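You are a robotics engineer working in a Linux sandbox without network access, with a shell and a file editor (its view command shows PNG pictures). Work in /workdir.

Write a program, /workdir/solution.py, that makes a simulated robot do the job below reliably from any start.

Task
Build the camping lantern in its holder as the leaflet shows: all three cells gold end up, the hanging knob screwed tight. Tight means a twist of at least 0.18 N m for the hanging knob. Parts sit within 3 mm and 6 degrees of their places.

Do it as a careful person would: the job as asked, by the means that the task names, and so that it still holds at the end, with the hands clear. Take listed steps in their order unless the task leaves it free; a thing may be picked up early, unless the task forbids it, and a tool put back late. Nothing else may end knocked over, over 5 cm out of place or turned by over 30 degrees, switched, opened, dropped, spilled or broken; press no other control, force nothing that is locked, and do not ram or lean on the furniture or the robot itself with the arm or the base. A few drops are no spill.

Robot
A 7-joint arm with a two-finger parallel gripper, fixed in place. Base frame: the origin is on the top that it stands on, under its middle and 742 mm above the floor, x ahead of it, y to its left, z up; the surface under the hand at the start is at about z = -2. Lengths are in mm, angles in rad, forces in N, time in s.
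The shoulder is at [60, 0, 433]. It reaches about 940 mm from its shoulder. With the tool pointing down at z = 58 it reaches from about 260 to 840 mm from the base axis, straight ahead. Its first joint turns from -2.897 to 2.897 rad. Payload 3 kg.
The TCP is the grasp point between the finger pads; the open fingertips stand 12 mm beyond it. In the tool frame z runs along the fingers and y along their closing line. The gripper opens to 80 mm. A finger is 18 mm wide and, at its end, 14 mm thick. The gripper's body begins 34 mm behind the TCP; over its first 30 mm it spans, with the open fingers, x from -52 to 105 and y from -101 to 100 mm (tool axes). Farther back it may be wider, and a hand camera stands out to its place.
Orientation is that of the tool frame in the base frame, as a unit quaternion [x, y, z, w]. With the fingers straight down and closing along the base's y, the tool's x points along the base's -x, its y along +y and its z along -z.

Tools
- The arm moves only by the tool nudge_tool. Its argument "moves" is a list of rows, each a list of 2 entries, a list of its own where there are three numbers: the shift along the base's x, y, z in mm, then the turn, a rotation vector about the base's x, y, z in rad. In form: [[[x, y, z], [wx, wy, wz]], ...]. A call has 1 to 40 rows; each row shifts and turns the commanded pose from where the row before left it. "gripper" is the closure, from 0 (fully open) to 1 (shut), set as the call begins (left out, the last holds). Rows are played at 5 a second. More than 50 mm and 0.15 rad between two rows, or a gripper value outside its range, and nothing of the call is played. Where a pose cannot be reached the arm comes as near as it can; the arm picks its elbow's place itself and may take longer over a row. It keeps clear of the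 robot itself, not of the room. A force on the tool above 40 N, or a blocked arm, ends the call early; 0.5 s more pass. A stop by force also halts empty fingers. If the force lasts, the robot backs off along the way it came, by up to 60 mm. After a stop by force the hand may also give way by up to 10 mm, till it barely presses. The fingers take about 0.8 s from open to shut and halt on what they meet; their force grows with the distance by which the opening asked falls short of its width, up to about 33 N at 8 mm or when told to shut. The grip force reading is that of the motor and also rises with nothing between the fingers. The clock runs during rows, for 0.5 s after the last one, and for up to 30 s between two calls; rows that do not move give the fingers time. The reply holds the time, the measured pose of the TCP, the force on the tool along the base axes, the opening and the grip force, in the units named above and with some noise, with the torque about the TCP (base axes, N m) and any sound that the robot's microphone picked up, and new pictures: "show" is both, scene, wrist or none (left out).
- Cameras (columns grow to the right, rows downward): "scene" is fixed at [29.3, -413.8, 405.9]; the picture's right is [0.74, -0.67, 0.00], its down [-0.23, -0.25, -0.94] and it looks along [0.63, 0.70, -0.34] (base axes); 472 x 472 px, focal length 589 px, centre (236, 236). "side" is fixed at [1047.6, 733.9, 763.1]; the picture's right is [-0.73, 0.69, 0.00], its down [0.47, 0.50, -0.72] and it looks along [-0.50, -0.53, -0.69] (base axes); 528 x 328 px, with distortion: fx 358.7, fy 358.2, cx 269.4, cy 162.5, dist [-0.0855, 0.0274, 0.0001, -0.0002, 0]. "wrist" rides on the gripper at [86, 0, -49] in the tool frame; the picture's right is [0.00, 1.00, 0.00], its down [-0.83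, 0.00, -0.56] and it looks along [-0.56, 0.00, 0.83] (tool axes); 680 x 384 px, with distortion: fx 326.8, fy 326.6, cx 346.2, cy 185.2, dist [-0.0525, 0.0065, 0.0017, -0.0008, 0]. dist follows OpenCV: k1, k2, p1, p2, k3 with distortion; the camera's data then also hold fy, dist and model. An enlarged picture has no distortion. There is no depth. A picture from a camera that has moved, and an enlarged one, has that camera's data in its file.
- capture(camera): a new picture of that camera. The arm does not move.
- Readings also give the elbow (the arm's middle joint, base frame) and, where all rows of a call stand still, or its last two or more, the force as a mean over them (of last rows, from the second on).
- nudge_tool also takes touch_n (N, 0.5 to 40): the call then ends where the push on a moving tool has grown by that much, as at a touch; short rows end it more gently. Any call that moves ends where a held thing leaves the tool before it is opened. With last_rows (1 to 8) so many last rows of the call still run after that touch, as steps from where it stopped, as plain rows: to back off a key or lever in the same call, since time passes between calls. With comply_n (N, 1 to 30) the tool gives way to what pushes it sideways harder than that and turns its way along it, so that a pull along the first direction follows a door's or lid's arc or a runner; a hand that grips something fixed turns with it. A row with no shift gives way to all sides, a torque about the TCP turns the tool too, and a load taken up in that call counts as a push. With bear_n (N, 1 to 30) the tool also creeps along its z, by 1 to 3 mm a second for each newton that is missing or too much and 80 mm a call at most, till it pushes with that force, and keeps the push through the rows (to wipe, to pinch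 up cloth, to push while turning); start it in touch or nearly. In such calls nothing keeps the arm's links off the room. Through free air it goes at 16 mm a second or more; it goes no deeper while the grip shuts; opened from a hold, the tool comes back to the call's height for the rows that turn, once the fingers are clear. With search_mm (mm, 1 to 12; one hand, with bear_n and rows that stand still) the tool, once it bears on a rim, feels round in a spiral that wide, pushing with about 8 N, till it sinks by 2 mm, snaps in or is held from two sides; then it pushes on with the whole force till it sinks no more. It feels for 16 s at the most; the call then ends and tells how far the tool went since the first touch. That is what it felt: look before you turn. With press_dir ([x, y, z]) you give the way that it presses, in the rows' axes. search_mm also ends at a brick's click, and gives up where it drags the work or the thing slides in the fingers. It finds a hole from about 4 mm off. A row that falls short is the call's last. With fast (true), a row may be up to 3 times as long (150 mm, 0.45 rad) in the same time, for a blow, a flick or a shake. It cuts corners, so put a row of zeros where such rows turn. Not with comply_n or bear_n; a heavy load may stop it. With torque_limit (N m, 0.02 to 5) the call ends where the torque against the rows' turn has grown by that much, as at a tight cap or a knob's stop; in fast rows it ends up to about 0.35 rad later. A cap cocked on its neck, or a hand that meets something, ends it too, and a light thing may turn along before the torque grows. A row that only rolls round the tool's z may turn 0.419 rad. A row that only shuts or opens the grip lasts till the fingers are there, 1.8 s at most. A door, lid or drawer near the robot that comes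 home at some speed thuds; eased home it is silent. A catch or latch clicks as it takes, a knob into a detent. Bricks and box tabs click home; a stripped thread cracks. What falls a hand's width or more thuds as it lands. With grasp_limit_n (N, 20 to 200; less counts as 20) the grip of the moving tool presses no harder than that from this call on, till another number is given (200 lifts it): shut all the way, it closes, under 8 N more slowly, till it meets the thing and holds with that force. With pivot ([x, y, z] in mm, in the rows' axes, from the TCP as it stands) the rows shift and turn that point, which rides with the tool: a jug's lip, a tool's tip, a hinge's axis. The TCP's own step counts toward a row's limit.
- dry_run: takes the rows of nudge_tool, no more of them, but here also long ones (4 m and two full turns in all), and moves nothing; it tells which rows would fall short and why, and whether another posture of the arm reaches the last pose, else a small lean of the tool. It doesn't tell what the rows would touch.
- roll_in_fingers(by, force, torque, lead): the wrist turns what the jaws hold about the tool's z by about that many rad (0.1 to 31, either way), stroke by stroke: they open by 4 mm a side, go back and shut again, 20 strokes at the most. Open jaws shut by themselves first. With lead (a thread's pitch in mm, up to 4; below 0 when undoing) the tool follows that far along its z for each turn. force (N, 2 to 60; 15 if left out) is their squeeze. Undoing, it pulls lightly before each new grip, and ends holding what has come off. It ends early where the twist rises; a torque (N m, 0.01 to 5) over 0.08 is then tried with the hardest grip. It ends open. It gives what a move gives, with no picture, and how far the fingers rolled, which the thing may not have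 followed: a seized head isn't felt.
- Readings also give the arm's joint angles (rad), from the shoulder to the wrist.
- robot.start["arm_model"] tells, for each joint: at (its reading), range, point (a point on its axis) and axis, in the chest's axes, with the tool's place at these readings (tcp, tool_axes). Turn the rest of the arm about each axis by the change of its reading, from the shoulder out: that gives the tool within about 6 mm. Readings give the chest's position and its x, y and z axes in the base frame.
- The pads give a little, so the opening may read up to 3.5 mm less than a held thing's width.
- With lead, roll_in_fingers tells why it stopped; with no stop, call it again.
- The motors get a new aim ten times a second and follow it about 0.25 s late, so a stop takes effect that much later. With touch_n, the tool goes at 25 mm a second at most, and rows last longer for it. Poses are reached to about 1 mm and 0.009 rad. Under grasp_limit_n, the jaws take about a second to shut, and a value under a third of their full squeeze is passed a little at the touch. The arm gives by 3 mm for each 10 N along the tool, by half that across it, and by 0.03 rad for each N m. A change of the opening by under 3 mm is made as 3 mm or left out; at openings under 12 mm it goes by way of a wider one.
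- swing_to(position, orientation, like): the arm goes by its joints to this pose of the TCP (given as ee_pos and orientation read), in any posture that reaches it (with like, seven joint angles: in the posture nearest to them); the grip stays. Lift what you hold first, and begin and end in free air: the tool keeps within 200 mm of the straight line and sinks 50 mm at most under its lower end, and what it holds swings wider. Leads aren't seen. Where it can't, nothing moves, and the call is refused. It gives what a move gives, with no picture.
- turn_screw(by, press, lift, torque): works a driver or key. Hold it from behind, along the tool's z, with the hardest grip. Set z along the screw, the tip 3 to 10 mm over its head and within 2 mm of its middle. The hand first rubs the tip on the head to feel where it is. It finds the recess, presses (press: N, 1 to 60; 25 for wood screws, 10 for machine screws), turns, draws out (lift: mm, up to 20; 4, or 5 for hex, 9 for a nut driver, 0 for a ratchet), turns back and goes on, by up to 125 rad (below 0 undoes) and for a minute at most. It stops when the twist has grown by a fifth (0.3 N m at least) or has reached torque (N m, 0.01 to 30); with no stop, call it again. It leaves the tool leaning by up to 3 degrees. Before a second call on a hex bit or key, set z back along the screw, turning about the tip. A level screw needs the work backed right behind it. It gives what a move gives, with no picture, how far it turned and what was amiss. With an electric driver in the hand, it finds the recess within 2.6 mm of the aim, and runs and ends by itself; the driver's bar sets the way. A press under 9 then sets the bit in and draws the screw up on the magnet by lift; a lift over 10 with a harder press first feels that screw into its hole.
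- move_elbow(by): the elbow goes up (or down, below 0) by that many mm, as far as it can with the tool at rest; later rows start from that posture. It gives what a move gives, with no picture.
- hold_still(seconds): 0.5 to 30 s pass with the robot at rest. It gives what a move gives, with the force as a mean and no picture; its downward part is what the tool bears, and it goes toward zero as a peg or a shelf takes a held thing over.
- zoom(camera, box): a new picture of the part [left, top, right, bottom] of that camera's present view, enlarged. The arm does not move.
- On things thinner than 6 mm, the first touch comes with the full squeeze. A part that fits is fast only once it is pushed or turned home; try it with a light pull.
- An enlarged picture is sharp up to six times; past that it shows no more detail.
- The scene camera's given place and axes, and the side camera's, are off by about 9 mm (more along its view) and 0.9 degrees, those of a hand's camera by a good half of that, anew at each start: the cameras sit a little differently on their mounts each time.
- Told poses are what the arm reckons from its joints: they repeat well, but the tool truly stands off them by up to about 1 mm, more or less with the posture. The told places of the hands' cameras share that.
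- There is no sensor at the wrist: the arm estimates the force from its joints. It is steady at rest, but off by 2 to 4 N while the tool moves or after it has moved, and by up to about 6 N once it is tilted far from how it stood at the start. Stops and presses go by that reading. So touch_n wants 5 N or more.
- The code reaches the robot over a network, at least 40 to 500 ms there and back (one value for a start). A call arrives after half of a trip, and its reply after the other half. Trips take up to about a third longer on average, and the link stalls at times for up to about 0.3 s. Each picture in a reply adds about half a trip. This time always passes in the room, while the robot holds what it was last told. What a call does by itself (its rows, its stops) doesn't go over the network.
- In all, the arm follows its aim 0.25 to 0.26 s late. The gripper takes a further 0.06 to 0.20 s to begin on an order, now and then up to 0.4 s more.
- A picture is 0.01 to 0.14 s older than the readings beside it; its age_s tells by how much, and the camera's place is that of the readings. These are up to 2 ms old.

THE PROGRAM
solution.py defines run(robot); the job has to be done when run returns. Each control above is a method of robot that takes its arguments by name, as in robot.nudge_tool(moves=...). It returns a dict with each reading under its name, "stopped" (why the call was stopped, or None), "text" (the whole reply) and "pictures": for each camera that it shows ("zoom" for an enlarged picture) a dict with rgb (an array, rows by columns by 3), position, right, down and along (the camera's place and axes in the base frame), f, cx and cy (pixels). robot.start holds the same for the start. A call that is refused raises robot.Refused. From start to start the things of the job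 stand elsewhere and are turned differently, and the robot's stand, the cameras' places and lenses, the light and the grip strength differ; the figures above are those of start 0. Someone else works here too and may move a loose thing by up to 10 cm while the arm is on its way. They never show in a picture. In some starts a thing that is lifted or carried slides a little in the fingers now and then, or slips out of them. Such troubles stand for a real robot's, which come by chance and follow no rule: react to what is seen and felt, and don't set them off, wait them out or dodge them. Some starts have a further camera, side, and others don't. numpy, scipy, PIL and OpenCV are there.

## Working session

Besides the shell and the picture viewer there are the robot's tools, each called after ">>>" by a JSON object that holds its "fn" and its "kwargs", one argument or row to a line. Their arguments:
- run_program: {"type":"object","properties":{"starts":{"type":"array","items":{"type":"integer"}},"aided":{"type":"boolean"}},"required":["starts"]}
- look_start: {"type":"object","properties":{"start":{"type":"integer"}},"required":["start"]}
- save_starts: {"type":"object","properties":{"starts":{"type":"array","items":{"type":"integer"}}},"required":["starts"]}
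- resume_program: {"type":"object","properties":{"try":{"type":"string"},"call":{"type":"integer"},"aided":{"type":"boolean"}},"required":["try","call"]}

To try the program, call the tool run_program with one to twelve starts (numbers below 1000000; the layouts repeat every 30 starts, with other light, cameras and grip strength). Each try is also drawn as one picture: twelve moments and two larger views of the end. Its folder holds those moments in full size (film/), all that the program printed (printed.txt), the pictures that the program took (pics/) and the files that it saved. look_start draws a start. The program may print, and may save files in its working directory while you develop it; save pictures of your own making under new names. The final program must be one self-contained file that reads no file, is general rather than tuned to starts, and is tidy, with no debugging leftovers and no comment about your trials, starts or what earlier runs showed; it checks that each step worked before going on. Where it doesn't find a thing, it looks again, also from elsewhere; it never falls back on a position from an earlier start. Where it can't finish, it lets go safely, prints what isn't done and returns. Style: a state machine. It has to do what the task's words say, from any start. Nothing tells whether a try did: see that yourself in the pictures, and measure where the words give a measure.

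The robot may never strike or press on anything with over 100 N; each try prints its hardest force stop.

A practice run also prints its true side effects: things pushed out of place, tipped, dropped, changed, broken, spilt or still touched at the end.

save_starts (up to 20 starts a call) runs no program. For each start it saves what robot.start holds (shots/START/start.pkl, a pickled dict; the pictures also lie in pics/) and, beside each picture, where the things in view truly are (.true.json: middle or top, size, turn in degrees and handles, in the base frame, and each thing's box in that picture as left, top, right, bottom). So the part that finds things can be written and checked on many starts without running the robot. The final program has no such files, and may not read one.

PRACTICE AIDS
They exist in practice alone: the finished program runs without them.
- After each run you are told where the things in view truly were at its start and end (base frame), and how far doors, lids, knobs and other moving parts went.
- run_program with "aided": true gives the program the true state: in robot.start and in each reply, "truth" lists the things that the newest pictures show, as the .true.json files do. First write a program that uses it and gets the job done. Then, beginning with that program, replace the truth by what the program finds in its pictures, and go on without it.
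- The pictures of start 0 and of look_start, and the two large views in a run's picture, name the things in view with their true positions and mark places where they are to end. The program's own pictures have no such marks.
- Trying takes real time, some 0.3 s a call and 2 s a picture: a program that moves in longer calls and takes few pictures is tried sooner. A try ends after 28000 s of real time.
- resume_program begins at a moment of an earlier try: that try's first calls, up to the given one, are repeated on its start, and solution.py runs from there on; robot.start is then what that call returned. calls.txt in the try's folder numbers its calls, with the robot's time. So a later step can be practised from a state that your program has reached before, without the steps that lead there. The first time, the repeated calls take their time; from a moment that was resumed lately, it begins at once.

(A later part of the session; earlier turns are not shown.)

```bash
cd /workdir && cat src/a_geometry.py src/b_kinematics.py src/c_parts.py
```

```text
"""Builds the camping lantern: three cells, lamp deck, diffuser, globe, hood and hanging knob.

Lengths are in mm, angles in rad, forces in N. The states of the job are in class Job.
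"""
from copy import copy
from dataclasses import dataclass, field

import cv2
import numpy as np
from scipy import ndimage
from scipy.spatial.transform import Rotation

UP = np.array([0.0, 0.0, 1.0])
AZIMUTHS = np.arange(24) * np.pi / 12


# ---------------------------------------------------------------- geometry

def unit(v):
    v = np.asarray(v, float)
    return v / np.maximum(np.linalg.norm(v, axis=-1, keepdims=True), 1e-12)


def turn(vector):
    return Rotation.from_rotvec(vector).as_matrix()


def turn_between(start, end):
    return Rotation.from_matrix(end @ start.T).as_rotvec()


def heading(angle):
    """The level unit vector(s) at that bearing."""
    return np.stack([np.cos(angle), np.sin(angle), np.zeros_like(angle)], axis=-1)


def bearing(v):
    return float(np.arctan2(v[1], v[0]))


def wrap(angle):
    return (angle + np.pi) % (2 * np.pi) - np.pi


def level_distance(a, b):
    return np.linalg.norm((np.asarray(a) - np.asarray(b))[..., :2], axis=-1)


def angle_between(a, b):
    return float(np.arccos(np.clip(unit(a) @ unit(b), -1, 1)))


def aligning(a, b):
    """The least turn that takes direction a to direction b."""
    return turn(unit(np.cross(a, b)) * angle_between(a, b))


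@dataclass
class Pose:
    p: np.ndarray
    R: np.ndarray = field(default_factory=lambda: np.eye(3))

    def __post_init__(self):
        self.p = np.array(self.p, float)

    def __call__(self, points):
        return np.asarray(points, float) @ self.R.T + self.p

    def __matmul__(self, other):
        return Pose(self(other.p), self.R @ other.R)

    def inverse(self):
        return Pose(-self.R.T @ self.p, self.R.T)

    def shifted(self, by):
        return Pose(self.p + by, self.R)

    def spun(self, angle):
        return Pose(self.p, self.R @ turn(angle * UP))

    @property
    def axis(self):
        return self.R[:, 2]


def small_pose(x):
    """A pose from three shifts and a rotation vector."""
    return Pose(x[:3], turn(x[3:6]))


# ---------------------------------------------------------------- kinematics

def tool_rotation(azimuth, lean):
    """Fingers down, leaning toward `azimuth`; the camera is behind, low for a positive lean."""
    return turn(UP * azimuth) @ turn([0, np.pi - lean, 0])


class Kinematics:
    """Forward and inverse kinematics from the arm's own model, for many postures at once."""

    def __init__(self, start):
        model = start["arm_model"]
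        chest = Pose(start["chest position"], np.array(start["chest axes"]).T)
        self.zero = np.array(model["at"])
        margin = np.array([0.05, 0.05, 0.05, 0.04, 0.08, 0.05, 0.15])
        self.low, self.high = np.array(model["range"]).T + [margin, -margin]
        self.high[0] = 2.05                         # beyond it, the elbow meets the robot's mast
        self.low[2], self.high[2] = -1.6, 1.6       # the elbow stays up
        self.points = chest(model["point"])
        self.axes = unit(np.array(model["axis"]) @ chest.R.T)
        self.tool = chest @ Pose(model["tcp"], np.array(model["tool_axes"]).T)
        self.shoulder = self.points[0]

    def forward(self, q):
        """The tool's place and axes, and each joint's place and axis, for each row of q."""
        q = np.atleast_2d(q)
        R, shift = np.tile(np.eye(3), (len(q), 1, 1)), np.zeros((len(q), 3))
        points, axes = [], []
        for point, axis, angle in zip(self.points, self.axes, (q - self.zero).T):
            points.append(R @ point + shift)
            axes.append(R @ axis)
            R = R @ turn(angle[:, None] * axis)
            shift = points[-1] - R @ point
        return R @ self.tool.p + shift, R @ self.tool.R, np.stack(points, 1), np.stack(axes, 1)

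    def solve(self, poses, near, easing=0, facing_counts=True):
        """Postures for the poses, from `near` on, and their strain (infinite where there is none).

        For `easing` steps the elbow gives way toward less strain.
        """
        p, R = np.array([pose.p for pose in poses]), np.array([pose.R for pose in poses])
        q = np.clip(np.atleast_2d(near), self.low, self.high)
        for step in range(easing + 20):
            at, facing, points, axes = self.forward(q)
            twist = Rotation.from_matrix(R @ facing.transpose(0, 2, 1)).as_rotvec()
            error = np.hstack([(p - at) / 300, facing_counts * twist])
            Jt = np.concatenate([np.cross(axes, at[:, None] - points) / 300, facing_counts * axes], axis=2)
            ease = np.clip(-0.15 * self.strain(q)[1], -0.1, 0.1) * (step < easing)
            change = np.zeros_like(q)
            for _ in range(2):      # the second time without the joints that have come to an end
                Jt = Jt * ~((q <= self.low) & (change < 0) | (q >= self.high) & (change > 0))[..., None]
                J = Jt.transpose(0, 2, 1)
                rest = error[..., None] - J @ ease[..., None]
                change = ease + (Jt @ np.linalg.solve(J @ Jt + 1e-3 * np.eye(6), rest))[..., 0]
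            change /= np.maximum(1, np.abs(change).max(axis=1, keepdims=True) / 0.3)
            q = np.clip(q + change, self.low, self.high)
        return q, np.where(np.linalg.norm(error, axis=1) < 0.002, self.strain(q)[0], np.inf)

    def follow(self, pose, near):
        """A posture near `near` with the tool at that pose, and True; or only at its place, and False."""
        q, strain = self.solve([pose], near)
        if strain[0] < np.inf and np.abs(q[0] - near).max() < 0.9:
            return q[0], True
        return self.solve([pose], near, facing_counts=False)[0][0], False

    def pose(self, posture):
        p, R, _, _ = self.forward(posture)
        return Pose(p[0], R[0])

    def postures(self, poses, count=24):
        """That many tries at a posture for each pose, pose by pose, and their strain."""
        seeds = np.random.default_rng(0).uniform(self.low, self.high, (count, 7))
        seeds[:, [1, 3, 5]] = 0.7, 1.9, 0.8
        return self.solve([pose for pose in poses for _ in seeds], np.tile(seeds, (len(poses), 1)), easing=50)

    def strain(self, q):
        """How awkward postures are, and the slope of that: a swung elbow, joints near their ends."""
        weight = np.array([0, 0, 1.0, 0, 0.15, 0, 0])
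        low = self.low + [0.4, 0.4, 0.4, 0.8, 0.35, 0.6, 0.4]
        high = self.high - [0.2, 0.3, 0.4, 0.25, 0.35, 0.4, 0.4]
        beyond = q - np.clip(q, low, high)
        return (weight * q ** 2 + 5 * beyond ** 2).sum(axis=1), 2 * (weight * q + 5 * beyond)


# ---------------------------------------------------------------- the parts

# Colour keys: weights of red, green and blue that fall by about 1 across an edge, going outward.
GREEN = np.array([-1, 1, 0]) / 25
NAVY = np.array([-1, -0.6, 0.6]) / 55
GOLD = np.array([1, 0, -1]) / 70
IVORY = np.array([1.15, 0.15, -0.85]) / 16
GLASS = np.array([-1, 0.2, 0.95]) / 7
DARK = -np.ones(3) / 150
SHADE = -np.ones(3) / 60

FULL_GAP = 80.0
PAD_MIDDLE, PAD_HALF = 3.0, 9.0     # a pad's middle beyond the TCP, and half its side
BASE_HEIGHT, BASE_RADIUS = 54.0, 40.0
WELL_RADIUS, WELL_OFFSET = 13.55, 21.0
ROD_HEIGHT, ROD_RADIUS = 175.0, 3.0
HOLDER = [(70, 70, 13), (57, 57, 24)]       # half widths and height of its board and of its fences


@dataclass
class Rim:
    """A circular edge: where a wall's upper `end` (+1) or lower end (-1) is outlined, or a hole (0)."""
    radius: float
    z: float
    key: np.ndarray
    end: int = 0
    count: int = 72
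    centre: tuple = (0.0, 0.0, 0.0)
    lobes: int = 0
    swell: float = 0.0
    chamfer: float = 0.0

    def trace(self, eye):
        angle = np.arange(self.count) * 2 * np.pi / self.count
        out = heading(angle)
        radius = self.radius + self.swell * np.cos(self.lobes * angle)
        slope = -self.swell * self.lobes * np.sin(self.lobes * angle) / self.radius
        points = self.centre + radius[:, None] * out + self.z * UP
        along = unit(np.cross(UP, out) + slope[:, None] * out)
        facing, over = ((eye - points) * out).sum(axis=1), eye[2] - self.z
        inner = (facing + self.end * over) * facing > 0
        points -= self.chamfer * np.where(inner[:, None], out, self.end * UP)
        keep = self.shows(facing, over)
        return points[keep], along[keep], out[keep] + self.end * UP

    def shows(self, facing, over):
        return self.end * facing * over <= 0


class Band(Rim):
    """A line round a wall, where the wall faces the eye."""

    def shows(self, facing, over):
        return facing >= 0


@dataclass
class Wall:
    """The two silhouette lines of a cylinder."""
    radius: float
    low: float
    high: float
    key: np.ndarray
    count: int = 16

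    def trace(self, eye):
        distance = np.hypot(eye[0], eye[1])
        if distance < self.radius + 0.12 * abs(eye[2]):
            return (np.zeros((0, 3)),) * 3
        out = heading(bearing(eye) + np.repeat([1, -1], self.count) * np.arccos(self.radius / distance))
        z = np.tile(np.linspace(self.low, self.high, self.count), 2)
        return self.radius * out + z[:, None] * UP, np.tile(UP, (len(z), 1)), out


@dataclass(eq=False)
class Shape:
    """A thing as upright cylinders (radius, low, high) and the edges that show in a picture."""
    name: str
    solids: list
    edges: list
    folds: int          # how often its outline repeats round its axis; 0 for a round thing

    @property
    def radius(self):
        return max(solid[0] for solid in self.solids)

    @property
    def height(self):
        return max(solid[2] for solid in self.solids)

    def hulls(self, margin):
        """For each of the cylinders, points that enclose it."""
        return [np.vstack([(radius + margin) * heading(AZIMUTHS) + z * UP for z in (low - margin, high + margin)])
                for radius, low, high in self.solids]

    def outline(self, eye):
        """Points, tangents, outward directions, keys and edge numbers, as seen from `eye`."""
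        traces = [edge.trace(eye) for edge in self.edges]
        points, along, out = (np.vstack(column) for column in zip(*traces))
        number = np.repeat(np.arange(len(traces)), [len(trace[0]) for trace in traces])
        keys = np.array([edge.key for edge in self.edges])[number]
        seen = ~hidden(points, eye, self.solids)
        return points[seen], along[seen], out[seen], keys[seen], number[seen]


@dataclass(eq=False)
class Kind(Shape):
    """A kind of loose part; its origin is the middle of its underside."""
    face: tuple         # a circle on it (radius, height), a colour key and the least level of that
    width: float        # between the pads
    grip: float         # how far down the fingers come, as a height on the part
    lean: float         # of the hand, when it fits the part
    entry: float        # height of the underside over the table when it meets its guide
    seat: float         # the same, when it is home
    falls: tuple = (np.pi / 2,)     # the tilts at which it comes to lie
    short: float = 1.8  # how far over its seat the hand may leave it
    ahead: float = 0.0  # how far its axis lies ahead of the pads' middle

    @property
    def opening(self):
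        return min(self.width + 22, FULL_GAP)

    def held(self, lean):
        """The part's pose in the tool frame, when the hand takes it upright with that lean."""
        R = tool_rotation(0, lean)
        middle = self.grip + PAD_HALF * (np.cos(lean) + abs(np.sin(lean)))
        return Pose([-self.ahead, 0, middle] - PAD_MIDDLE * R[:, 2], R).inverse()

    def lying(self, place, azimuth, tilt):
        """Its pose with its middle over the place, tipped toward the azimuth."""
        R = turn(azimuth * UP) @ turn([0, tilt, 0])
        lowest = (np.vstack(self.hulls(0)) @ R[2]).min()
        return Pose(place - self.height / 2 * R[:, 2] * [1, 1, 0] - lowest * UP, R)


def hidden(points, eye, solids, slack=0.9):
    """Which of the points have one of the upright cylinders between them and the eye."""
    ray = eye - points
    rise = np.where(np.abs(ray[:, 2]) < 1e-6, 1e-6, ray[:, 2])
    nearest = -(points * ray)[:, :2].sum(axis=1) / np.maximum((ray[:, :2] ** 2).sum(axis=1), 1e-9)
    blocked = np.zeros(len(points), bool)
    for radius, low, high in solids:
        ends = np.sort((np.array([[low + slack], [high - slack]]) - points[:, 2]) / rise, axis=0)
        first, last = np.clip(ends, 0, 1)
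        closest = points + np.clip(nearest, first, last)[:, None] * ray
        blocked |= (last > first) & (np.hypot(closest[:, 0], closest[:, 1]) < radius - slack)
    return blocked


WELLS = WELL_OFFSET * heading(AZIMUTHS[2::8])

BASE = Shape("lantern base", [(BASE_RADIUS, 0, BASE_HEIGHT), (ROD_RADIUS + 1.5, 0, ROD_HEIGHT)],
             [Rim(BASE_RADIUS, BASE_HEIGHT, GREEN, 1, 120), Band(BASE_RADIUS, BASE_HEIGHT, -SHADE, -1, 60)]
             + [Rim(WELL_RADIUS, BASE_HEIGHT, SHADE, 0, 48, well) for well in WELLS], folds=3)

CELL = Kind("cell", [(13, 0, 48.6)],
            [Rim(13, 0, NAVY, -1, chamfer=1.1), Wall(13, 3, 33, NAVY), Band(13, 35.2, GOLD, -1, 90),
             Wall(12.9, 38, 45, GOLD, 6), Rim(12.87, 48.6, GOLD, 1, 100, chamfer=1.4)],
            folds=0, face=(8, 48, GOLD, 0.6),
            width=25.5, grip=31.5, lean=0.7, entry=BASE_HEIGHT, seat=20, short=9, ahead=3.5)
DECK = Kind("lamp deck", [(40, 0, 21), (34, 0, 26), (10.4, 0, 90.1)],
            [Rim(39.9, 0.3, GREEN, -1, 120), Rim(40, 20.9, GREEN, 1, 120),
             Rim(10.5, 87.6, -SHADE, 1, 40), Rim(3.7, 90.1, DARK, 0, 24)],
            folds=0, face=(22, 22, -GREEN, -0.5),
            width=20.5, grip=77.5, lean=0, entry=ROD_HEIGHT, seat=BASE_HEIGHT, falls=(np.pi / 2, 1.98))
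DIFFUSER = Kind("diffuser tube", [(15, 0, 66.8)],
                [Rim(14.85, 0.5, IVORY, -1), Wall(15, 4, 62, IVORY, 24), Rim(14.9, 66.4, IVORY, 1),
                 Rim(11.15, 65.7, SHADE, 0, 48)],
                folds=0, face=(13, 66.8, -DARK, 1.3),
                width=29.5, grip=56, lean=0, entry=144, seat=76)
GLOBE = Kind("globe", [(29, 0, 70)],
             [Rim(29, 0.3, GLASS, -1, 100), Wall(28.9, 4, 66, GLASS, 24), Rim(28.7, 69.7, GLASS, 1, 100)],
             folds=0, face=(15, 35, -DARK, 1.3),
             width=58, grip=56, lean=0, entry=82, seat=76)
HOOD = Kind("hood", [(42, 0, 3), (27, 0, 6), (17.3, 0, 20.1)],
            [Rim(41.8, 0.1, GREEN, -1, 120), Rim(41.9, 3, GREEN, 1, 120), Rim(3.7, 20.1, SHADE, 0, 32)],
            folds=0, face=(24, 5, GREEN, 0.6),
            width=34.4, grip=9, lean=0, entry=ROD_HEIGHT, seat=146, falls=())
KNOB = Kind("hanging knob", [(9, 0, 5), (14.7, 5, 16), (9, 16, 34)],
            [Rim(15.3, 5.8, SHADE, -1, 100, lobes=10, swell=0.6),
             Rim(15.35, 14.9, DARK, 1, 100, lobes=10, swell=0.6)],
            folds=10, face=(12, 16, -GREEN, -0.6),
            width=30.5, grip=4, lean=0, entry=ROD_HEIGHT, seat=166, falls=(0.7, np.pi / 2, 1.9), short=7.5)

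ORDER = [CELL, CELL, CELL, DECK, DIFFUSER, GLOBE, HOOD, KNOB]
```

```bash
cd /workdir && cat src/d_vision.py src/e_detect.py
```

```text
# ---------------------------------------------------------------- vision

class View:
    """A picture with its camera; `mount` is how the camera truly sits against its told place."""

    def __init__(self, picture, mount=None):
        self.rgb = np.asarray(picture["rgb"], np.float32)
        self.f = picture["f"]
        self.centre = np.array([picture["cx"], picture["cy"]]) - 0.5
        u, _, vt = np.linalg.svd(np.column_stack([picture["right"], picture["down"], picture["along"]]))
        self.told = Pose(picture["position"], u @ vt)
        self.pose = self.told if mount is None else self.told @ mount
        self.clear = np.zeros(self.rgb.shape[:2], np.uint8)
        self.clear[3:-3, 3:-3] = 1

    def pixels(self, local):
        """Where points that are given in the camera's frame show."""
        return self.f * local[..., :2] / np.maximum(local[..., 2:], 1.0) + self.centre

    def project(self, points):
        return self.pixels(self.pose.inverse()(points))

    def behind(self, hulls):
        """The view with all that lies behind these convex bodies marked as unseen."""
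        view = copy(self)
        view.clear = self.clear.copy()
        for hull in hulls:
            local = self.pose.inverse()(hull)
            if local[:, 2].max() > 1:
                outline = cv2.convexHull(np.clip(self.pixels(local), -2e4, 2e4).astype(np.int32))
                cv2.fillConvexPoly(view.clear, outline, 0)
        return view

    def shows(self, pixels):
        column, row = np.moveaxis(np.round(pixels).astype(int), -1, 0)
        rows, columns = self.clear.shape
        return self.clear[np.clip(row, 0, rows - 1), np.clip(column, 0, columns - 1)] > 0

    def colours(self, pixels, blur=0.8):
        """The colours at a table of pixel positions."""
        image = cv2.GaussianBlur(self.rgb, (0, 0), blur)
        where = np.clip(pixels, -1, 1e4).astype(np.float32)
        return cv2.remap(image, where, None, cv2.INTER_LINEAR, borderMode=cv2.BORDER_REPLICATE)


class Trace:
    """A shape's outline in a view, with the strength of the picture's edges across it."""

    def __init__(self, view, shape, local, reach):
        """`local` is the shape's pose in the camera's frame; `reach` (mm) is how far to look."""
        points, along, out, keys, number = shape.outline(local.inverse().p)
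        pixels = view.pixels(local(points))
        seen = view.shows(pixels)
        self.view, self.expected = view, len(points)
        self.points, self.pixels, self.number = points[seen], pixels[seen], number[seen]
        self.scale = view.f / max(np.linalg.norm(local(points.mean(axis=0))), 1.0)
        tangent = unit(view.pixels(local(self.points + 0.1 * along[seen])) - self.pixels)
        outward = view.pixels(local(self.points + 0.1 * out[seen])) - self.pixels
        self.normal = tangent[:, ::-1] * [1, -1]
        self.normal *= np.where((self.normal * outward).sum(axis=1) < 0, -1, 1)[:, None]
        self.step = max(0.5, reach * self.scale / 60, self.scale / 12)
        half = int(max(reach * self.scale, 3) / self.step)
        self.offsets = np.arange(-half, half + 1) * self.step
        self.strength = np.zeros((len(self.points), len(self.offsets)))
        if len(self.points):
            across = np.arange(-half - 3, half + 4)[:, None] * self.step
            line = self.pixels[:, None] + self.normal[:, None] * across
            lines = np.vstack([line + tangent[:, None] * k * self.step for k in (-3, 0, 3)])
            colour = view.colours(lines, max(0.9, self.step)).reshape(3, len(line), -1, 3).mean(axis=0)
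            level = (colour * keys[seen][:, None]).sum(axis=2)
            self.strength = np.maximum(level[:, :-6] - level[:, 6:], 0) * view.shows(line[:, 3:-3])

    def shift(self, local):
        """How far (pixels) each point moves outward when the shape takes that pose."""
        return ((self.view.pixels(local(self.points)) - self.pixels) * self.normal).sum(axis=1)

    def slopes(self, place, x, spread):
        """How far each point moves outward when one of x grows by its spread."""
        shifts = [self.shift(place(x + step, self.view)) for step in np.diag(spread / 1000)]
        return 1000 * (shifts - self.shift(place(x, self.view))).T

    def peaks(self):
        """The offset (pixels) and the strength of the best edge near each point."""
        s = self.strength
        top = (s[:, 1:-1] >= s[:, :-2]) & (s[:, 1:-1] > s[:, 2:])
        near = np.exp(-(self.offsets[1:-1] / self.offsets[-1]) ** 2)
        i, k = np.arange(len(s)), (top * s[:, 1:-1] * near).argmax(axis=1) + 1
        before, at, after = s[i, k - 1], s[i, k], s[i, k + 1]
        between = np.clip(0.5 * (after - before) / np.maximum(2 * at - before - after, 1e-6), -1, 1)
        return self.offsets[k] + between * self.step, at * top[i, k - 1]


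@dataclass
class Fit:
    x: np.ndarray
    match: float        # the share of the visible outline that lies on an edge
    weakest: float      # the same for the worst of the shape's edges
    seen: float         # the share of the outline that is in the picture


def align(view, shape, place, x, spread, reach):
    """Searches x +- spread for where the outline lies best; place(x, view) gives its local pose."""
    trace = Trace(view, shape, place(x, view), reach)
    if len(trace.points) < 10:
        return x
    slopes = trace.slopes(place, x, spread) / trace.step
    evidence = trace.strength ** 2 / (trace.strength ** 2 + 0.25)
    rows, middle = np.arange(len(slopes)), len(trace.offsets) // 2
    random = np.random.default_rng(0)
    tries = random.uniform(-1, 1, (3000, len(x)))
    for size in (0.08, 0.04, 0.02, 0.01, 0.005):
        table = ndimage.gaussian_filter1d(evidence, max(0.5, 0.5 * size * middle), axis=1)
        table[:, [0, -1]] = 0
        column = np.clip(np.rint(tries @ slopes.T).astype(int) + middle, 0, 2 * middle)
        score = table[rows, column].mean(axis=1) - 0.02 * (tries ** 2).mean(axis=1)
        best = tries[np.argsort(-score)[:30]]
        first, second, third = best[random.integers(0, 30, (3, 900))]
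        tries = np.vstack([best, first + 0.5 * (second - third) + random.normal(0, size, first.shape)])
    return x + best[0] * spread


def refine(views, shape, place, x, spread):
    """Moves the outline onto the nearest edges in all the views, by robust least squares."""
    for reach in (1.5, 1.0, 0.7):
        traces = [Trace(view, shape, place(x, view), reach) for view in views]
        noise = np.concatenate([np.full(len(t.points), max(0.6, 0.2 * reach * t.scale)) for t in traces])
        slopes = np.vstack([t.slopes(place, x, spread) for t in traces]) / noise[:, None]
        offset, strength = np.hstack([t.peaks() for t in traces])
        change = np.zeros(len(x))
        for _ in range(6):
            miss = offset / noise - slopes @ change
            weighted = slopes.T * np.clip(2 * strength - 0.3, 0, 1) / (1 + miss ** 2)
            change = np.linalg.solve(weighted @ slopes + 4 * np.eye(len(x)),
                                     weighted @ (offset / noise) - 4 * x / spread)
        x = x + change * spread
    good = (np.abs(offset / noise - slopes @ change) < 3) & (strength > 0.3)
    number = np.concatenate([t.number for t in traces])
    shares = [good[number == k].mean() for k in np.unique(number) if (number == k).sum() >= 15]
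    return Fit(x, good.sum() / max(len(good), 10), min(shares, default=0.0),
               len(good) / max(sum(t.expected for t in traces), 1))


def fit_pose(view, shape, pose, spread, frame=None):
    """The pose near the given one at which the shape shows, and how well it does.

    It may be off by `spread`: three shifts and three turns in that frame (else level, at its middle).
    """
    middle = pose(shape.height / 2 * UP)
    frame = frame or Pose(middle)
    spread = np.array(spread, float)
    rims = frame.inverse()(pose([edge.z * UP for edge in shape.edges if isinstance(edge, Rim)]))
    swing = np.linalg.norm(np.cross(spread[3:], rims), axis=1).max()
    reach = np.linalg.norm([*(1.2 * spread[:3]), 1.5 * swing, 1.5])
    free, spread = np.eye(6)[spread > 0], spread[spread > 0]

    def moved(x):
        return frame @ small_pose(x @ free) @ frame.inverse() @ pose

    def place(x, seen_by):
        return seen_by.pose.inverse() @ moved(x)

    x = np.zeros(len(spread))
    for share in (1, 0.3):
        x = align(view, shape, place, x, share * spread, share * reach)
    fit = refine([view], shape, place, x, spread)
    return moved(fit.x), fit


def best_fit(view, shape, poses, spread, frame=None):
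    """The best of the fits from those poses, with the shape turned in any way about its axis."""
    spins = np.arange(0, 2 * np.pi / shape.folds, 0.21) if shape.folds else [0]
    spread = [*spread[:5], max(spread[5], 0.13 * (shape.folds > 0))]
    return max((fit_pose(view, shape, pose.spun(spin), spread, frame) for pose in poses for spin in spins),
               key=lambda fitted: fitted[1].match)


def table_grid(centre, half, pitch, z):
    steps = np.arange(-half, half + pitch, pitch)
    x, y = np.meshgrid(centre[0] + steps, centre[1] + steps)
    return np.dstack([x, y, np.full_like(x, z)])


def spot_base(view):
    """Roughly where a green drum stands on a wooden board, or None."""
    pitch = 5.0
    grid = table_grid([0, 0], 900, pitch, 0.0)
    distance = np.linalg.norm(table_grid([0, 0], 75, pitch, 0.0), axis=2)
    score = level_distance(grid, [0, 0, 0]) < 900
    for height, hues, area in ((BASE_HEIGHT - 8, (115, 175), distance < BASE_RADIUS),
                               (14, (20, 55), (distance > 52) & (distance < 72))):
        pixels = view.project(grid + height * UP)
        hue, saturation, _ = cv2.split(cv2.cvtColor(view.colours(pixels), cv2.COLOR_RGB2HSV))
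        mask = (hue > hues[0]) & (hue < hues[1]) & (saturation > 0.25) & view.shows(pixels)
        score = score * cv2.filter2D(mask.astype(np.float32), -1, area / area.sum())
    best = np.unravel_index(score.argmax(), score.shape)
    return grid[best] if score[best] > 0.25 else None


def calibrate(views, bases):
    """The camera's mount and the base's pose that explain the base's pose in each of the views."""
    spread = np.array([5, 5, 5, 0.01, 0.01, 0.01, 10, 10, 10, 0.1])

    def base(x):
        return Pose(bases[-1].p + x[6:9], turn(x[9] * UP) @ bases[-1].R)

    def place(x, view):
        return (view.told @ small_pose(x)).inverse() @ base(x)

    traces = [Trace(view, BASE, view.pose.inverse() @ seen, 1.0) for view, seen in zip(views, bases)]
    x = np.zeros(len(spread))
    for _ in range(3):
        slopes = np.vstack([t.slopes(place, x, spread) for t in traces])
        miss = np.concatenate([t.shift(place(x, t.view)) for t in traces])
        x = x - spread * np.linalg.solve(slopes.T @ slopes + 30 * np.eye(len(x)),
                                         slopes.T @ miss + 30 * x / spread)
    fit = refine(views, BASE, place, x, spread)
    return small_pose(fit.x), base(fit.x), fit


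def square_with_holder(view, base):
    """Of the base's three poses that look alike, the one that is square with the wooden board."""
    ways = heading(np.linspace(0, 2 * np.pi, 100))
    border = (HOLDER[0][0] - 4) * ways / np.abs(ways).max(axis=1, keepdims=True) + HOLDER[0][2] * UP
    return max((base.spun(angle) for angle in AZIMUTHS[::8]),
               key=lambda pose: (view.colours(view.project(pose(border))[None]) @ GOLD).sum())


MAP_PITCH = 2.0


def colour_falls(view, key, table, height):
    """The view as a map of the plane at that height: its places, and where the colour key falls."""
    eye = view.pose.p
    middle = eye + view.pose.axis * min((eye[2] - table) / max(-view.pose.axis[2], 0.1), 700)
    grid = table_grid(middle, min(1.1 * (eye[2] - table), 560), MAP_PITCH, table)
    pixels = view.project(grid + height * UP)
    level = cv2.GaussianBlur(view.colours(pixels) @ key, (0, 0), 0.8)
    fall = -4 * np.dstack(np.gradient(level)[::-1]) * view.shows(pixels)[..., None]
    return grid, (fall / (0.4 + np.linalg.norm(fall, axis=2, keepdims=True))).astype(np.float32)


def agreement(fall, kernel):
    return sum(cv2.filter2D(fall[..., axis], -1, kernel[..., axis]) for axis in (0, 1))


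def summits(score, kind):
    """The rows and columns of the score's peaks, the highest first."""
    peaks = (score == ndimage.maximum_filter(score, int(2 * kind.radius / MAP_PITCH))) & (score > 0.15)
    return tuple(np.argwhere(peaks)[np.argsort(-score[peaks])].T)


def spot_standing(view, kind, table):
    """The upright poses at which the rims of that kind of part fit the view best, best first."""
    rims = [edge for edge in kind.edges if isinstance(edge, Rim) and edge.radius > 10.5]
    around = table_grid([0, 0], MAP_PITCH * (kind.radius // MAP_PITCH + 3), MAP_PITCH, 0)
    score = 0.0
    for rim in rims:
        grid, fall = colour_falls(view, rim.key, table, rim.z)
        counts = rim.shows(((view.pose.p - grid)[..., :2] * unit(fall)).sum(axis=2) - rim.radius, 1)
        ring = np.exp(-((np.linalg.norm(around, axis=2, keepdims=True) - rim.radius) / MAP_PITCH) ** 2)
        score += agreement(fall * counts[..., None], ring * unit(around) / ring.sum())
    return [Pose(place) for place in grid[summits(score / sum(0.5 if rim.end else 1.0 for rim in rims), kind)]]


def spot_lying(view, kind, table):
    """The fallen poses at which the outline of that kind of part fits the view best, best first."""
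    poses = [kind.lying(np.zeros(3), azimuth, tilt) for tilt in kind.falls for azimuth in np.arange(36) * np.pi / 18]
    if not poses:
        return []
    half = int((kind.radius + kind.height / 2) / MAP_PITCH) + 3
    maps = {tuple(edge.key): colour_falls(view, edge.key, table, kind.radius) for edge in kind.edges}
    scores = []
    for pose in poses:
        points, along, out, keys, _ = kind.outline(pose.inverse()(500 * UP))
        across = np.cross(along @ pose.R.T, UP)
        across *= np.sign((across * (out @ pose.R.T)).sum(axis=1, keepdims=True))
        columns, rows, _ = np.rint(pose(points) / MAP_PITCH + half).astype(int).T
        score = 0.0
        for key, (grid, fall) in maps.items():
            kernel = np.zeros((2 * half + 1, 2 * half + 1, 3))
            np.add.at(kernel, (rows, columns), across * (keys == key).all(axis=1, keepdims=True))
            score += agreement(fall, cv2.GaussianBlur(kernel, (0, 0), 0.7))
        scores.append(score / np.linalg.norm(across, axis=1).sum())
    peaks = summits(np.max(scores, axis=0), kind)
    return [poses[k].shifted(place) for k, place in zip(np.argmax(scores, axis=0)[peaks], grid[peaks])]


def face_level(view, kind, pose):
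    radius, height, key, least = kind.face
    pixels = view.project(pose(radius * heading(AZIMUTHS) + height * UP))
    return np.median(view.colours(pixels[None]) @ key) - least


LEAFLET_CORNERS = np.array([[-210, 45, 265], [-210, -96, 3], [210, -96, 3], [210, 45, 265.0]])


def spot_leaflet(views, base):
    """The pose of the leaflet, from its foot and side edges, or None. It faces the holder."""
    steps = np.linspace(0.03, 0.97, 24)[:, None]
    corners = zip(LEAFLET_CORNERS, LEAFLET_CORNERS[1:])
    edge = np.vstack([a + steps * (b - a) for a, b in corners])
    inward = np.repeat([[1, 0, 0], unit(LEAFLET_CORNERS[0] - LEAFLET_CORNERS[1]), [-1, 0, 0]], 24, axis=0)
    levels = [cv2.GaussianBlur(view.rgb @ IVORY, (0, 0), 1.0) for view in views]

    def support(tries, width):
        R = turn(tries[:, 2:] * UP).transpose(0, 2, 1)
        total = np.zeros((len(tries), len(edge)))
        for view, level in zip(views, levels):
            pixels = [view.project((edge + side * width * inward + tries[:, None] * [1, 1, 0]) @ R + base)
                      for side in (1, -1)]
            inner, outer = (cv2.remap(level, np.clip(p, -1, 1e4).astype(np.float32), None, cv2.INTER_LINEAR)
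                            for p in pixels)
            total += (np.clip(inner - outer, 0, 1) - 0.45) * view.shows(pixels[0]) * view.shows(pixels[1])
        return np.clip(total, -0.45, 0.55).mean(axis=1)

    pitch = np.array([30, 20, 0.1])
    ranges = np.arange(-8, 9), np.arange(9, 27), np.arange(63)
    tries = np.stack(np.meshgrid(*ranges), axis=-1).reshape(-1, 3) * pitch
    nearby = np.stack(np.meshgrid(*[np.arange(-2, 3)] * 3), axis=-1).reshape(-1, 3)
    for width in (22, 10, 5, 4):
        score = support(tries, width)
        best = tries[np.argsort(-score)[:12]]
        pitch = pitch / 2.5
        tries = (best[:, None] + nearby * pitch).reshape(-1, 3)
    if score.max() < 0.15:
        return None
    return Pose(base, turn(best[0, 2] * UP)) @ Pose(best[0] * [1, 1, 0])
```

```bash
cd /workdir && cat src/f_room.py src/g_arm.py
```

```text
# ---------------------------------------------------------------- what the hand must keep clear of

CRUISE = 300.0      # height of the TCP over the table between places
LIFT = 100.0        # how far a part goes straight up from the table
FOREARM_RADIUS = 75.0
BACK_OFF = 60.0     # how far a leaning hand draws back from the rod before it turns
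OTHER_LEANS = [0, 0.2, -0.2, 0.45, -0.45, -0.7]
REGRIP_COST, CLEARING_COST = 4.0, 6.0


def box_points(low, high, pitch):
    """Points all over the surface of a box."""
    steps = [np.linspace(a, b, int(np.ceil(abs(b - a) / pitch)) + 1) for a, b in zip(low, high)]
    points = np.stack(np.meshgrid(*steps), axis=-1).reshape(-1, 3)
    return points[(np.isclose(points, low) | np.isclose(points, high)).any(axis=1)]


def finger_pieces(gap, pitch, margin=0.0):
    """The pad, the slanted shank and the root of each finger, as points in the tool frame."""
    pad = box_points([-9 - margin, -margin, -6 - margin], [9 + margin, 14 + margin, 12 + margin], pitch)
    shank = box_points([-10 - margin, 7 - margin, -24], [10 + margin, 15 + margin, -6], pitch)
    shank[:, 1] -= 0.62 * (shank[:, 2] + 6)
    root = box_points([-11 - margin, 17 - margin, -36], [11 + margin, 27 + margin, -24], pitch)
    return [(piece + [0, gap / 2, 0]) * [1, side, 1] for piece in (pad, shank, root) for side in (1, -1)]


HAND = np.vstack([
    box_points([-21, -102, -60], [21, 102, -34], 9),
    box_points([-31, -104, -125], [31, 104, -60], 16),
    box_points([-45, -100, -170], [45, 100, -125], 30),
    box_points([-42, -42, -260], [42, 42, -100], 30),
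    box_points([-52, -19, -86], [-25, 19, -45], 6),
    Pose([97, 0, -68], turn([0, -0.6, 0]))(box_points([-14, -17, -14], [14, 17, 14], 7)),
    Pose([58, 0, -91], turn([0, -0.4, 0]))(box_points([-33, -6, -6], [33, 6, 6], 9)),
    np.linspace([35, 0, -20], [80, 0, -45], 8),
])


def outside(*excess):
    """The signed distance from a body, given by how much points exceed it in each direction."""
    excess = np.stack(excess)
    return np.linalg.norm(np.maximum(excess, 0), axis=0) + np.minimum(excess.max(axis=0), 0)


@dataclass
class Drum:
    pose: Pose
    radius: float
    low: float
    high: float

    def distance(self, points):
        x, y, z = np.moveaxis(self.pose.inverse()(points), -1, 0)
        return outside(np.hypot(x, y) - self.radius, np.maximum(z - self.high, self.low - z))


@dataclass
class Block:
    pose: Pose
    half: tuple

    def distance(self, points):
        return outside(*np.moveaxis(np.abs(self.pose.inverse()(points)) - self.half, -1, 0))

    def corners(self):
        return self.pose(box_points(np.negative(self.half), self.half, 999))


ROBOT_PLATE = Block(Pose([-33, 46, 84]), (180, 171, 16))


def robot_bodies(shoulder):
    """The robot's own plate, column and mast."""
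    return [ROBOT_PLATE, Drum(Pose(shoulder), 70, -500, 110), Drum(Pose([-166, 169, 0]), 55, -100, 2000)]


def leaflet_bodies(leaflet):
    """The leaning leaflet, with a margin, and the wall behind it."""
    return [Block(leaflet @ Pose([0, 15, 108], turn([-0.494, 0, 0])), (222, 58, 160)),
            Block(leaflet @ Pose([0, 220, 0]), (420, 100, 1500))]


def distance_to(bodies, points):
    return np.min([body.distance(points) for body in bodies], axis=0)


def forearm_points(kinematics, postures):
    joints = kinematics.forward(postures)[2]
    return np.linspace(joints[:, 3], joints[:, 5], 6, axis=1)


def holding(held, place, azimuth):
    """The tool's pose that stands a held part upright at the place, with the fingers toward the azimuth."""
    R = aligning(tool_rotation(0, 0) @ held.axis, UP) @ tool_rotation(0, 0)
    R = turn(azimuth * UP) @ R
    return Pose(place - R @ held.p, R)


def way_out(place):
    """The direction in which a part leaves its place: up, and away from the robot's plate if that is near."""
    local = ROBOT_PLATE.pose.inverse()(place)
    away = (local - np.clip(local, np.negative(ROBOT_PLATE.half), ROBOT_PLATE.half)) * [1, 1, 0]
    return UP + 0.6 * unit(away) * (np.linalg.norm(away) < 60)


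@dataclass(eq=False)
class Part:
    kind: Shape
    pose: Pose

    @property
    def middle(self):
        return self.pose(self.kind.height / 2 * UP)

    @property
    def tilt(self):
        return angle_between(self.pose.axis, UP)

    @property
    def fallen(self):
        return self.tilt > 0.4

    def settle(self, pose):
        """Takes on the pose, but without its turn about the axis, and upright unless it has fallen."""
        self.pose = pose
        R = turn(bearing(pose.axis) * UP) @ turn([0, self.tilt, 0])
        self.pose = Pose(pose.p, R) if self.fallen else Pose(pose.p)

    def bodies(self, margin=0.0):
        return [Drum(self.pose, radius + margin, low - margin, high + margin)
                for radius, low, high in self.kind.solids]

    def hulls(self, margin=1.5):
        return [self.pose(hull) for hull in self.kind.hulls(margin)]


@dataclass
class Reach:
    """A pose of the tool, how awkward it is, and the loose parts in its way.

    The hand comes to it from the pose `via`, which it takes on in that `posture`.
    """
    cost: float = np.inf
    pose: Pose = None
    via: Pose = None
    posture: np.ndarray = None
    blockers: list = field(default_factory=list)

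    @property
    def effort(self):
        return self.cost + CLEARING_COST * len(self.blockers)

    @property
    def free(self):
        return self.cost < np.inf and not self.blockers


class Bench:
    """What stands where, and how the hand can get at it."""

    def __init__(self, arm):
        self.arm = arm
        self.base = self.leaflet = None
        self.loose, self.fitted = [], []

    @property
    def table(self):
        return 0.0 if self.base is None else self.base.p[2]

    def outward(self, place):
        return bearing(place - self.arm.kinematics.shoulder)

    def missing(self, kind):
        return ORDER.count(kind) > sum(part.kind is kind for part in self.loose + self.fitted)

    def fixtures(self):
        return robot_bodies(self.arm.kinematics.shoulder) + (leaflet_bodies(self.leaflet) if self.leaflet else [])

    def lantern(self, rod=ROD_HEIGHT):
        if self.base is None:
            return []
        return ([Block(self.base, half) for half in HOLDER] + [b for part in self.fitted for b in part.bodies()]
                + [Drum(self.base, BASE_RADIUS + 2, 0, BASE_HEIGHT - 12), Drum(self.base, ROD_RADIUS, 0, rod)])

    def obstacles(self):
        return self.fixtures() + self.lantern() + [body for part in self.loose for body in part.bodies()]

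    def hulls(self, before=None, eye=None):
        """What the known things fill; or only those that may hide a part from the eye."""
        things, hulls = self.loose + self.fitted + [Part(BASE, self.base)], [ROBOT_PLATE.corners()]
        if before is None:
            hulls += [Block(self.base, np.add(HOLDER[0], 2)).corners()]
            hulls += [self.leaflet(LEAFLET_CORNERS)] if self.leaflet else []
        else:
            near = level_distance(before.pose.p, eye) - 10
            things = [thing for thing in things if level_distance(thing.pose.p, eye) < near]
            hulls *= bool(ROBOT_PLATE.distance(np.linspace(before.pose.p, eye, 100)).min() < before.kind.radius)
        return hulls + [hull for thing in things for hull in thing.hulls()]

    def is_vacant(self, part):
        """Whether there is room for such a part at its place."""
        return distance_to(self.obstacles(), np.array([*part.middle[:2], self.table + 6])) > 0.6 * part.kind.radius

    def best(self, poses, gap, bodies, vias=None, dislike=0.0, ignored=None):
        """The least awkward of the poses: the least strain, the most room, the least dislike."""
        kinematics, top = self.arm.kinematics, [Drum(Pose(np.zeros(3)), 5000, -500, self.table)]
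        others = [part for part in self.loose if part is not ignored]
        hand = np.vstack([HAND] + finger_pieces(gap, 6))
        vias = vias or poses
        hands = np.array([pose(hand) for pose in poses])
        if level_distance(poses[0].p, vias[0].p) > 1:
            hands = np.hstack(np.linspace(hands, [via(hand) for via in vias], 4))
        room = distance_to(bodies, hands).min(axis=1)
        free = np.flatnonzero((room > 3) & (hands[..., 2].min(axis=1) > self.table + 2.5))
        if not len(free):
            return Reach()
        postures, cost = kinematics.postures([poses[k] for k in free])
        index = np.repeat(free, len(cost) // len(free))
        forearms = forearm_points(kinematics, postures)
        room, blocked = room[index], np.zeros((len(index), len(others)), bool)
        for k, part in enumerate(others):
            beside = np.minimum(distance_to(part.bodies(3), hands).min(axis=1)[index],
                                distance_to(part.bodies(), forearms).min(axis=1) - FOREARM_RADIUS)
            blocked[:, k] = beside < 3
            room = np.where(blocked[:, k], room, np.minimum(room, beside))
        links = distance_to(bodies + top, forearms).min(axis=1) - FOREARM_RADIUS
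        askew = np.abs([pose.R[2, 1] for pose in poses])
        above, strain = kinematics.solve([vias[k] for k in index], postures, easing=10)
        cost += (dislike + 6 * askew)[index] + 6 * np.exp(-room / 8)
        cost += np.where(links > 0, np.exp(-np.abs(links) / 15), np.inf)
        cost += 0.3 * strain + 0.3 * ((above - postures) ** 2).sum(axis=1)
        cost += 0.02 * ((above - self.arm.joints) ** 2).sum(axis=1)
        cost += sum(3 * np.exp(-10 * ((above - failed) ** 2).sum(axis=1)) for failed in self.arm.failed)
        k = (cost + CLEARING_COST * blocked.sum(axis=1)).argmin()
        blockers = [others[i] for i in np.flatnonzero(blocked[k])]
        return Reach(cost[k], poses[index[k]], vias[index[k]], above[k], blockers)

    def plan_grip(self, part):
        """A grip with the lean that suits the part's fitting, unless another is much less effort."""
        kind, plans = part.kind, []
        choices = [kind.lean], OTHER_LEANS
        if part.fallen:
            choices = part.tilt - np.array([0.87, 0.72, 0.5]), np.array([0.5, 0.25, 0, -0.25]) - part.tilt
        for leans, dislike in zip(choices, (0, REGRIP_COST)):
            if not plans or plans[0].effort > REGRIP_COST:
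                poses = [part.pose.spun(spin) @ kind.held(lean).inverse() for lean in leans for spin in AZIMUTHS]
                dislike += 2 * np.repeat(np.abs(leans) - abs(leans[0]), len(AZIMUTHS))
                vias = [pose.shifted(LIFT * way_out(part.middle)) for pose in poses]
                plans.append(self.best(poses, kind.opening, self.fixtures() + self.lantern(), vias, dislike, part))
        return min(plans, key=lambda plan: plan.effort)

    def plan_fit(self, kind, held, seat, neighbours=()):
        """A cell goes in with the fingers toward the rod; all else has the rod between the fingers."""
        azimuths, bodies = AZIMUTHS, self.lantern(rod=0)
        rise, back = ROD_HEIGHT + 25 - kind.seat, 0
        if kind is CELL:
            rise, back = kind.entry + 14 - kind.seat, BACK_OFF
            azimuths = bearing(self.base.p - seat) + np.linspace(-0.8, 0.8, 17)
            bodies = self.lantern() + [b for place in neighbours for b in Part(CELL, Pose(place)).bodies()]
        poses = [holding(held, seat, azimuth) for azimuth in azimuths]
        vias = [pose.shifted(rise * UP) @ Pose(-back * UP) for pose in poses]
        return self.best(poses, kind.width + 8, bodies + self.fixtures(), vias)

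    def next_seat(self, kind):
        """Of the free seats, the one that would be the hardest to get at once the others are taken."""
        seats = self.free_seats(kind)
        return max(seats, key=lambda seat: sum(
            min(self.plan_fit(kind, kind.held(kind.lean), seat, others).cost, 20)
            for others in ([], [other for other in seats if other is not seat])))

    def free_seats(self, kind):
        seats = [place + kind.seat * UP for place in (self.base(WELLS) if kind is CELL else [self.base.p])]
        return [seat for seat in seats
                if all(level_distance(seat, part.pose.p) > 10 for part in self.fitted if part.kind is kind)]

    def free_places(self, kind):
        """Roomy places near the holder and well within reach, the best first."""
        places = np.vstack([self.base.p + radius * heading(AZIMUTHS) for radius in (170, 200)])
        reach = level_distance(places, self.arm.kinematics.shoulder)
        room = distance_to(self.obstacles(), places + UP) - kind.radius
        merit = np.minimum(room, 80) - np.abs(reach - 520) / 6
        return [places[k] for k in np.argsort(-merit) if room[k] > 20]

    def plan_rest(self, kind, held):
        """A free place for a held part: upright if the grip allows, else lying, top end away from the holder."""
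        places = self.free_places(kind)[:6]
        rests = [Pose(place) for place in places]
        rests += [kind.lying(place, bearing(place - self.base.p), tilt) for tilt in kind.falls for place in places]
        for rest in rests:
            poses = [rest.spun(spin) @ held.inverse() for spin in AZIMUTHS]
            reach = self.best(poses, kind.opening, self.obstacles(), [pose.shifted(LIFT * UP) for pose in poses])
            if reach.free:
                return reach
        return Reach()


# ---------------------------------------------------------------- the arm

class Trouble(Exception):
    """A step did not go as planned."""


def line(start, goal, step, swing=0.13):
    """Evenly spaced poses from just after `start` to `goal`."""
    shift, twist = goal.p - start.p, turn_between(start.R, goal.R)
    count = int(np.ceil(max(np.linalg.norm(shift) / step, np.linalg.norm(twist) / swing, 1)))
    return [Pose(start.p + shift * k / count, turn(twist * k / count) @ start.R) for k in range(1, count + 1)]


def apart(a, b):
    """How far two poses differ; a rad counts as about 100 mm."""
    return np.linalg.norm(a.p - b.p) + 70 * np.linalg.norm(a.R - b.R)


def slid(a, b):
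    """The same for a round part, whose turn about its axis does not count."""
    return np.linalg.norm(a.p - b.p) + 50 * angle_between(a.axis, b.axis)


def azimuth_and_lean(R):
    azimuth = np.arctan2(-R[..., 0, 1], R[..., 1, 1])
    return azimuth, np.arctan2((R[..., 2] * heading(azimuth)).sum(axis=-1), -R[..., 2, 2])


class Arm:
    """The robot's controls in absolute poses, and the hand's camera."""

    def __init__(self, robot):
        self.robot = robot
        self.kinematics = Kinematics(robot.start)
        self.read(robot.start)
        self.aim = self.pose
        self.lens = View(robot.start["pictures"]["wrist"])
        self.told_camera = self.pose.inverse() @ self.lens.told
        self.mount = Pose(np.zeros(3))
        self.failed = []        # postures from which it did not get to its goal

    def read(self, reply):
        self.pose = Pose(reply["ee_pos"], Rotation.from_quat(reply["orientation"]).as_matrix())
        self.joints = np.array(reply["joint angles"])
        self.force, self.torque = np.array(reply["ft_force"]), np.array(reply["torque"])
        self.gap, self.stopped = reply["finger_gap"], reply["stopped"]

    def follow(self, poses, **options):
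        """Plays the poses as rows; False if something stopped the arm before the last."""
        for first in range(0, len(poses), 40):
            path = [self.aim] + poses[first:first + 40]
            rows = [[(b.p - a.p).tolist(), turn_between(a.R, b.R).tolist()] for a, b in zip(path, path[1:])]
            self.read(self.robot.nudge_tool(moves=rows, **options))
            self.aim = path[-1]
            if self.stopped:
                passed = [pose for a, b in zip(path, path[1:]) for pose in [a] + line(a, b, 0.3, 0.01)]
                self.aim = min(passed, key=self.miss)
            if "bear_n" in options or self.miss(self.aim) > 12:
                self.aim = self.pose
            if self.stopped or self.miss(path[-1]) > 12:
                return False
        return True

    def miss(self, pose):
        return apart(self.pose, pose)

    def move(self, goal, step=40.0):
        """Goes straight to the goal through free air."""
        if apart(self.aim, goal) > 0.2 and not self.follow(line(self.aim, goal, step)):
            raise Trouble(f"a move ended early ({self.stopped})")

    def feel(self, goal, force=6.0, step=3.0):
        """Goes slowly toward the goal; True if it got there without a touch."""
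        return self.follow(line(self.aim, goal, step), touch_n=force)

    def set_gap(self, gap):
        self.follow([self.aim] * 2, gripper=float(np.clip(1 - gap / FULL_GAP, 0, 1)))

    def roll(self, **options):
        self.read(self.robot.roll_in_fingers(**options))
        self.aim = self.pose

    def raised(self, pose, height):
        """The pose at that height or higher, and not too near the robot's column."""
        away = (pose.p - self.kinematics.shoulder) * [1, 1, 0]
        push = max(0.0, 310 - np.linalg.norm(away)) * unit(away)
        return pose.shifted(push + max(0.0, height - pose.p[2]) * UP)

    def rise(self, height):
        """Takes the hand up to that height: straight, or back and up where the wrist would not follow."""
        if not self.kinematics.follow(self.raised(self.aim, height), self.joints)[1]:
            self.move(self.aim.shifted(max(0.0, height - 180 - self.aim.p[2]) * UP), 15)
            self.move(self.aim @ Pose(-BACK_OFF * UP), 20)
            self.swing(self.kinematics.follow(self.raised(self.aim, height), self.joints)[0])
        self.move(self.raised(self.aim, height))

    def travel(self, goal, posture, height):
        """Goes to the goal by way of that height, and arrives in about that posture."""
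        kinematics = self.kinematics
        self.rise(height)
        self.failed.append(posture)
        end = self.raised(goal, height)
        above = kinematics.follow(end, posture)[0]
        count = int(np.abs(above - self.joints).max() / 1.2) + 2
        for station, place in list(zip(np.linspace(self.joints, above, count), np.linspace(self.aim.p, end.p, count)))[1:]:
            self.swing(kinematics.follow(self.raised(Pose(place, kinematics.pose(station).R), height), station)[0])
        self.swing(posture, goal)
        self.move(goal)
        self.failed.pop()

    def swing(self, posture, pose=None):
        """Goes by the joints to that posture, and to exactly that pose, if the robot finds a way."""
        pose = pose or self.kinematics.pose(posture)
        try:
            self.read(self.robot.swing_to(position=pose.p.tolist(), like=posture.tolist(),
                                          orientation=Rotation.from_matrix(pose.R).as_quat().tolist()))
        except self.robot.Refused:
            return
        self.aim = pose if self.miss(pose) < 6 else self.pose
        if self.stopped:
            raise Trouble(f"a swing ended early ({self.stopped})")

    def looking(self, target, azimuth, slant, distance):
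        """The tool's pose that aims the camera at the target, slanting toward that azimuth."""
        along = self.told_camera.axis
        R = tool_rotation(azimuth, slant - angle_between(along, UP))
        return Pose(target - R @ self.told_camera(distance * UP), R)

    def picture(self, points=None):
        """The hand camera's view, enlarged to the given points, with the fingers marked unseen."""
        size = np.array(self.lens.rgb.shape[1::-1])
        low, high = np.zeros(2), size
        if points is not None:
            pixels = self.lens.pixels((self.pose @ self.told_camera @ self.mount).inverse()(points))
            low = np.clip(pixels.min(axis=0), 0, size - 40)
            high = np.clip(pixels.max(axis=0), low + 40, size)
        reply = self.robot.zoom(camera="wrist", box=[int(v) for v in (*low, *high)])
        view = View(reply["pictures"]["zoom"], self.mount)
        self.pose = view.told @ self.told_camera.inverse()
        return view.behind([self.pose(piece) for piece in finger_pieces(self.gap, 100, margin=1.0)])
```

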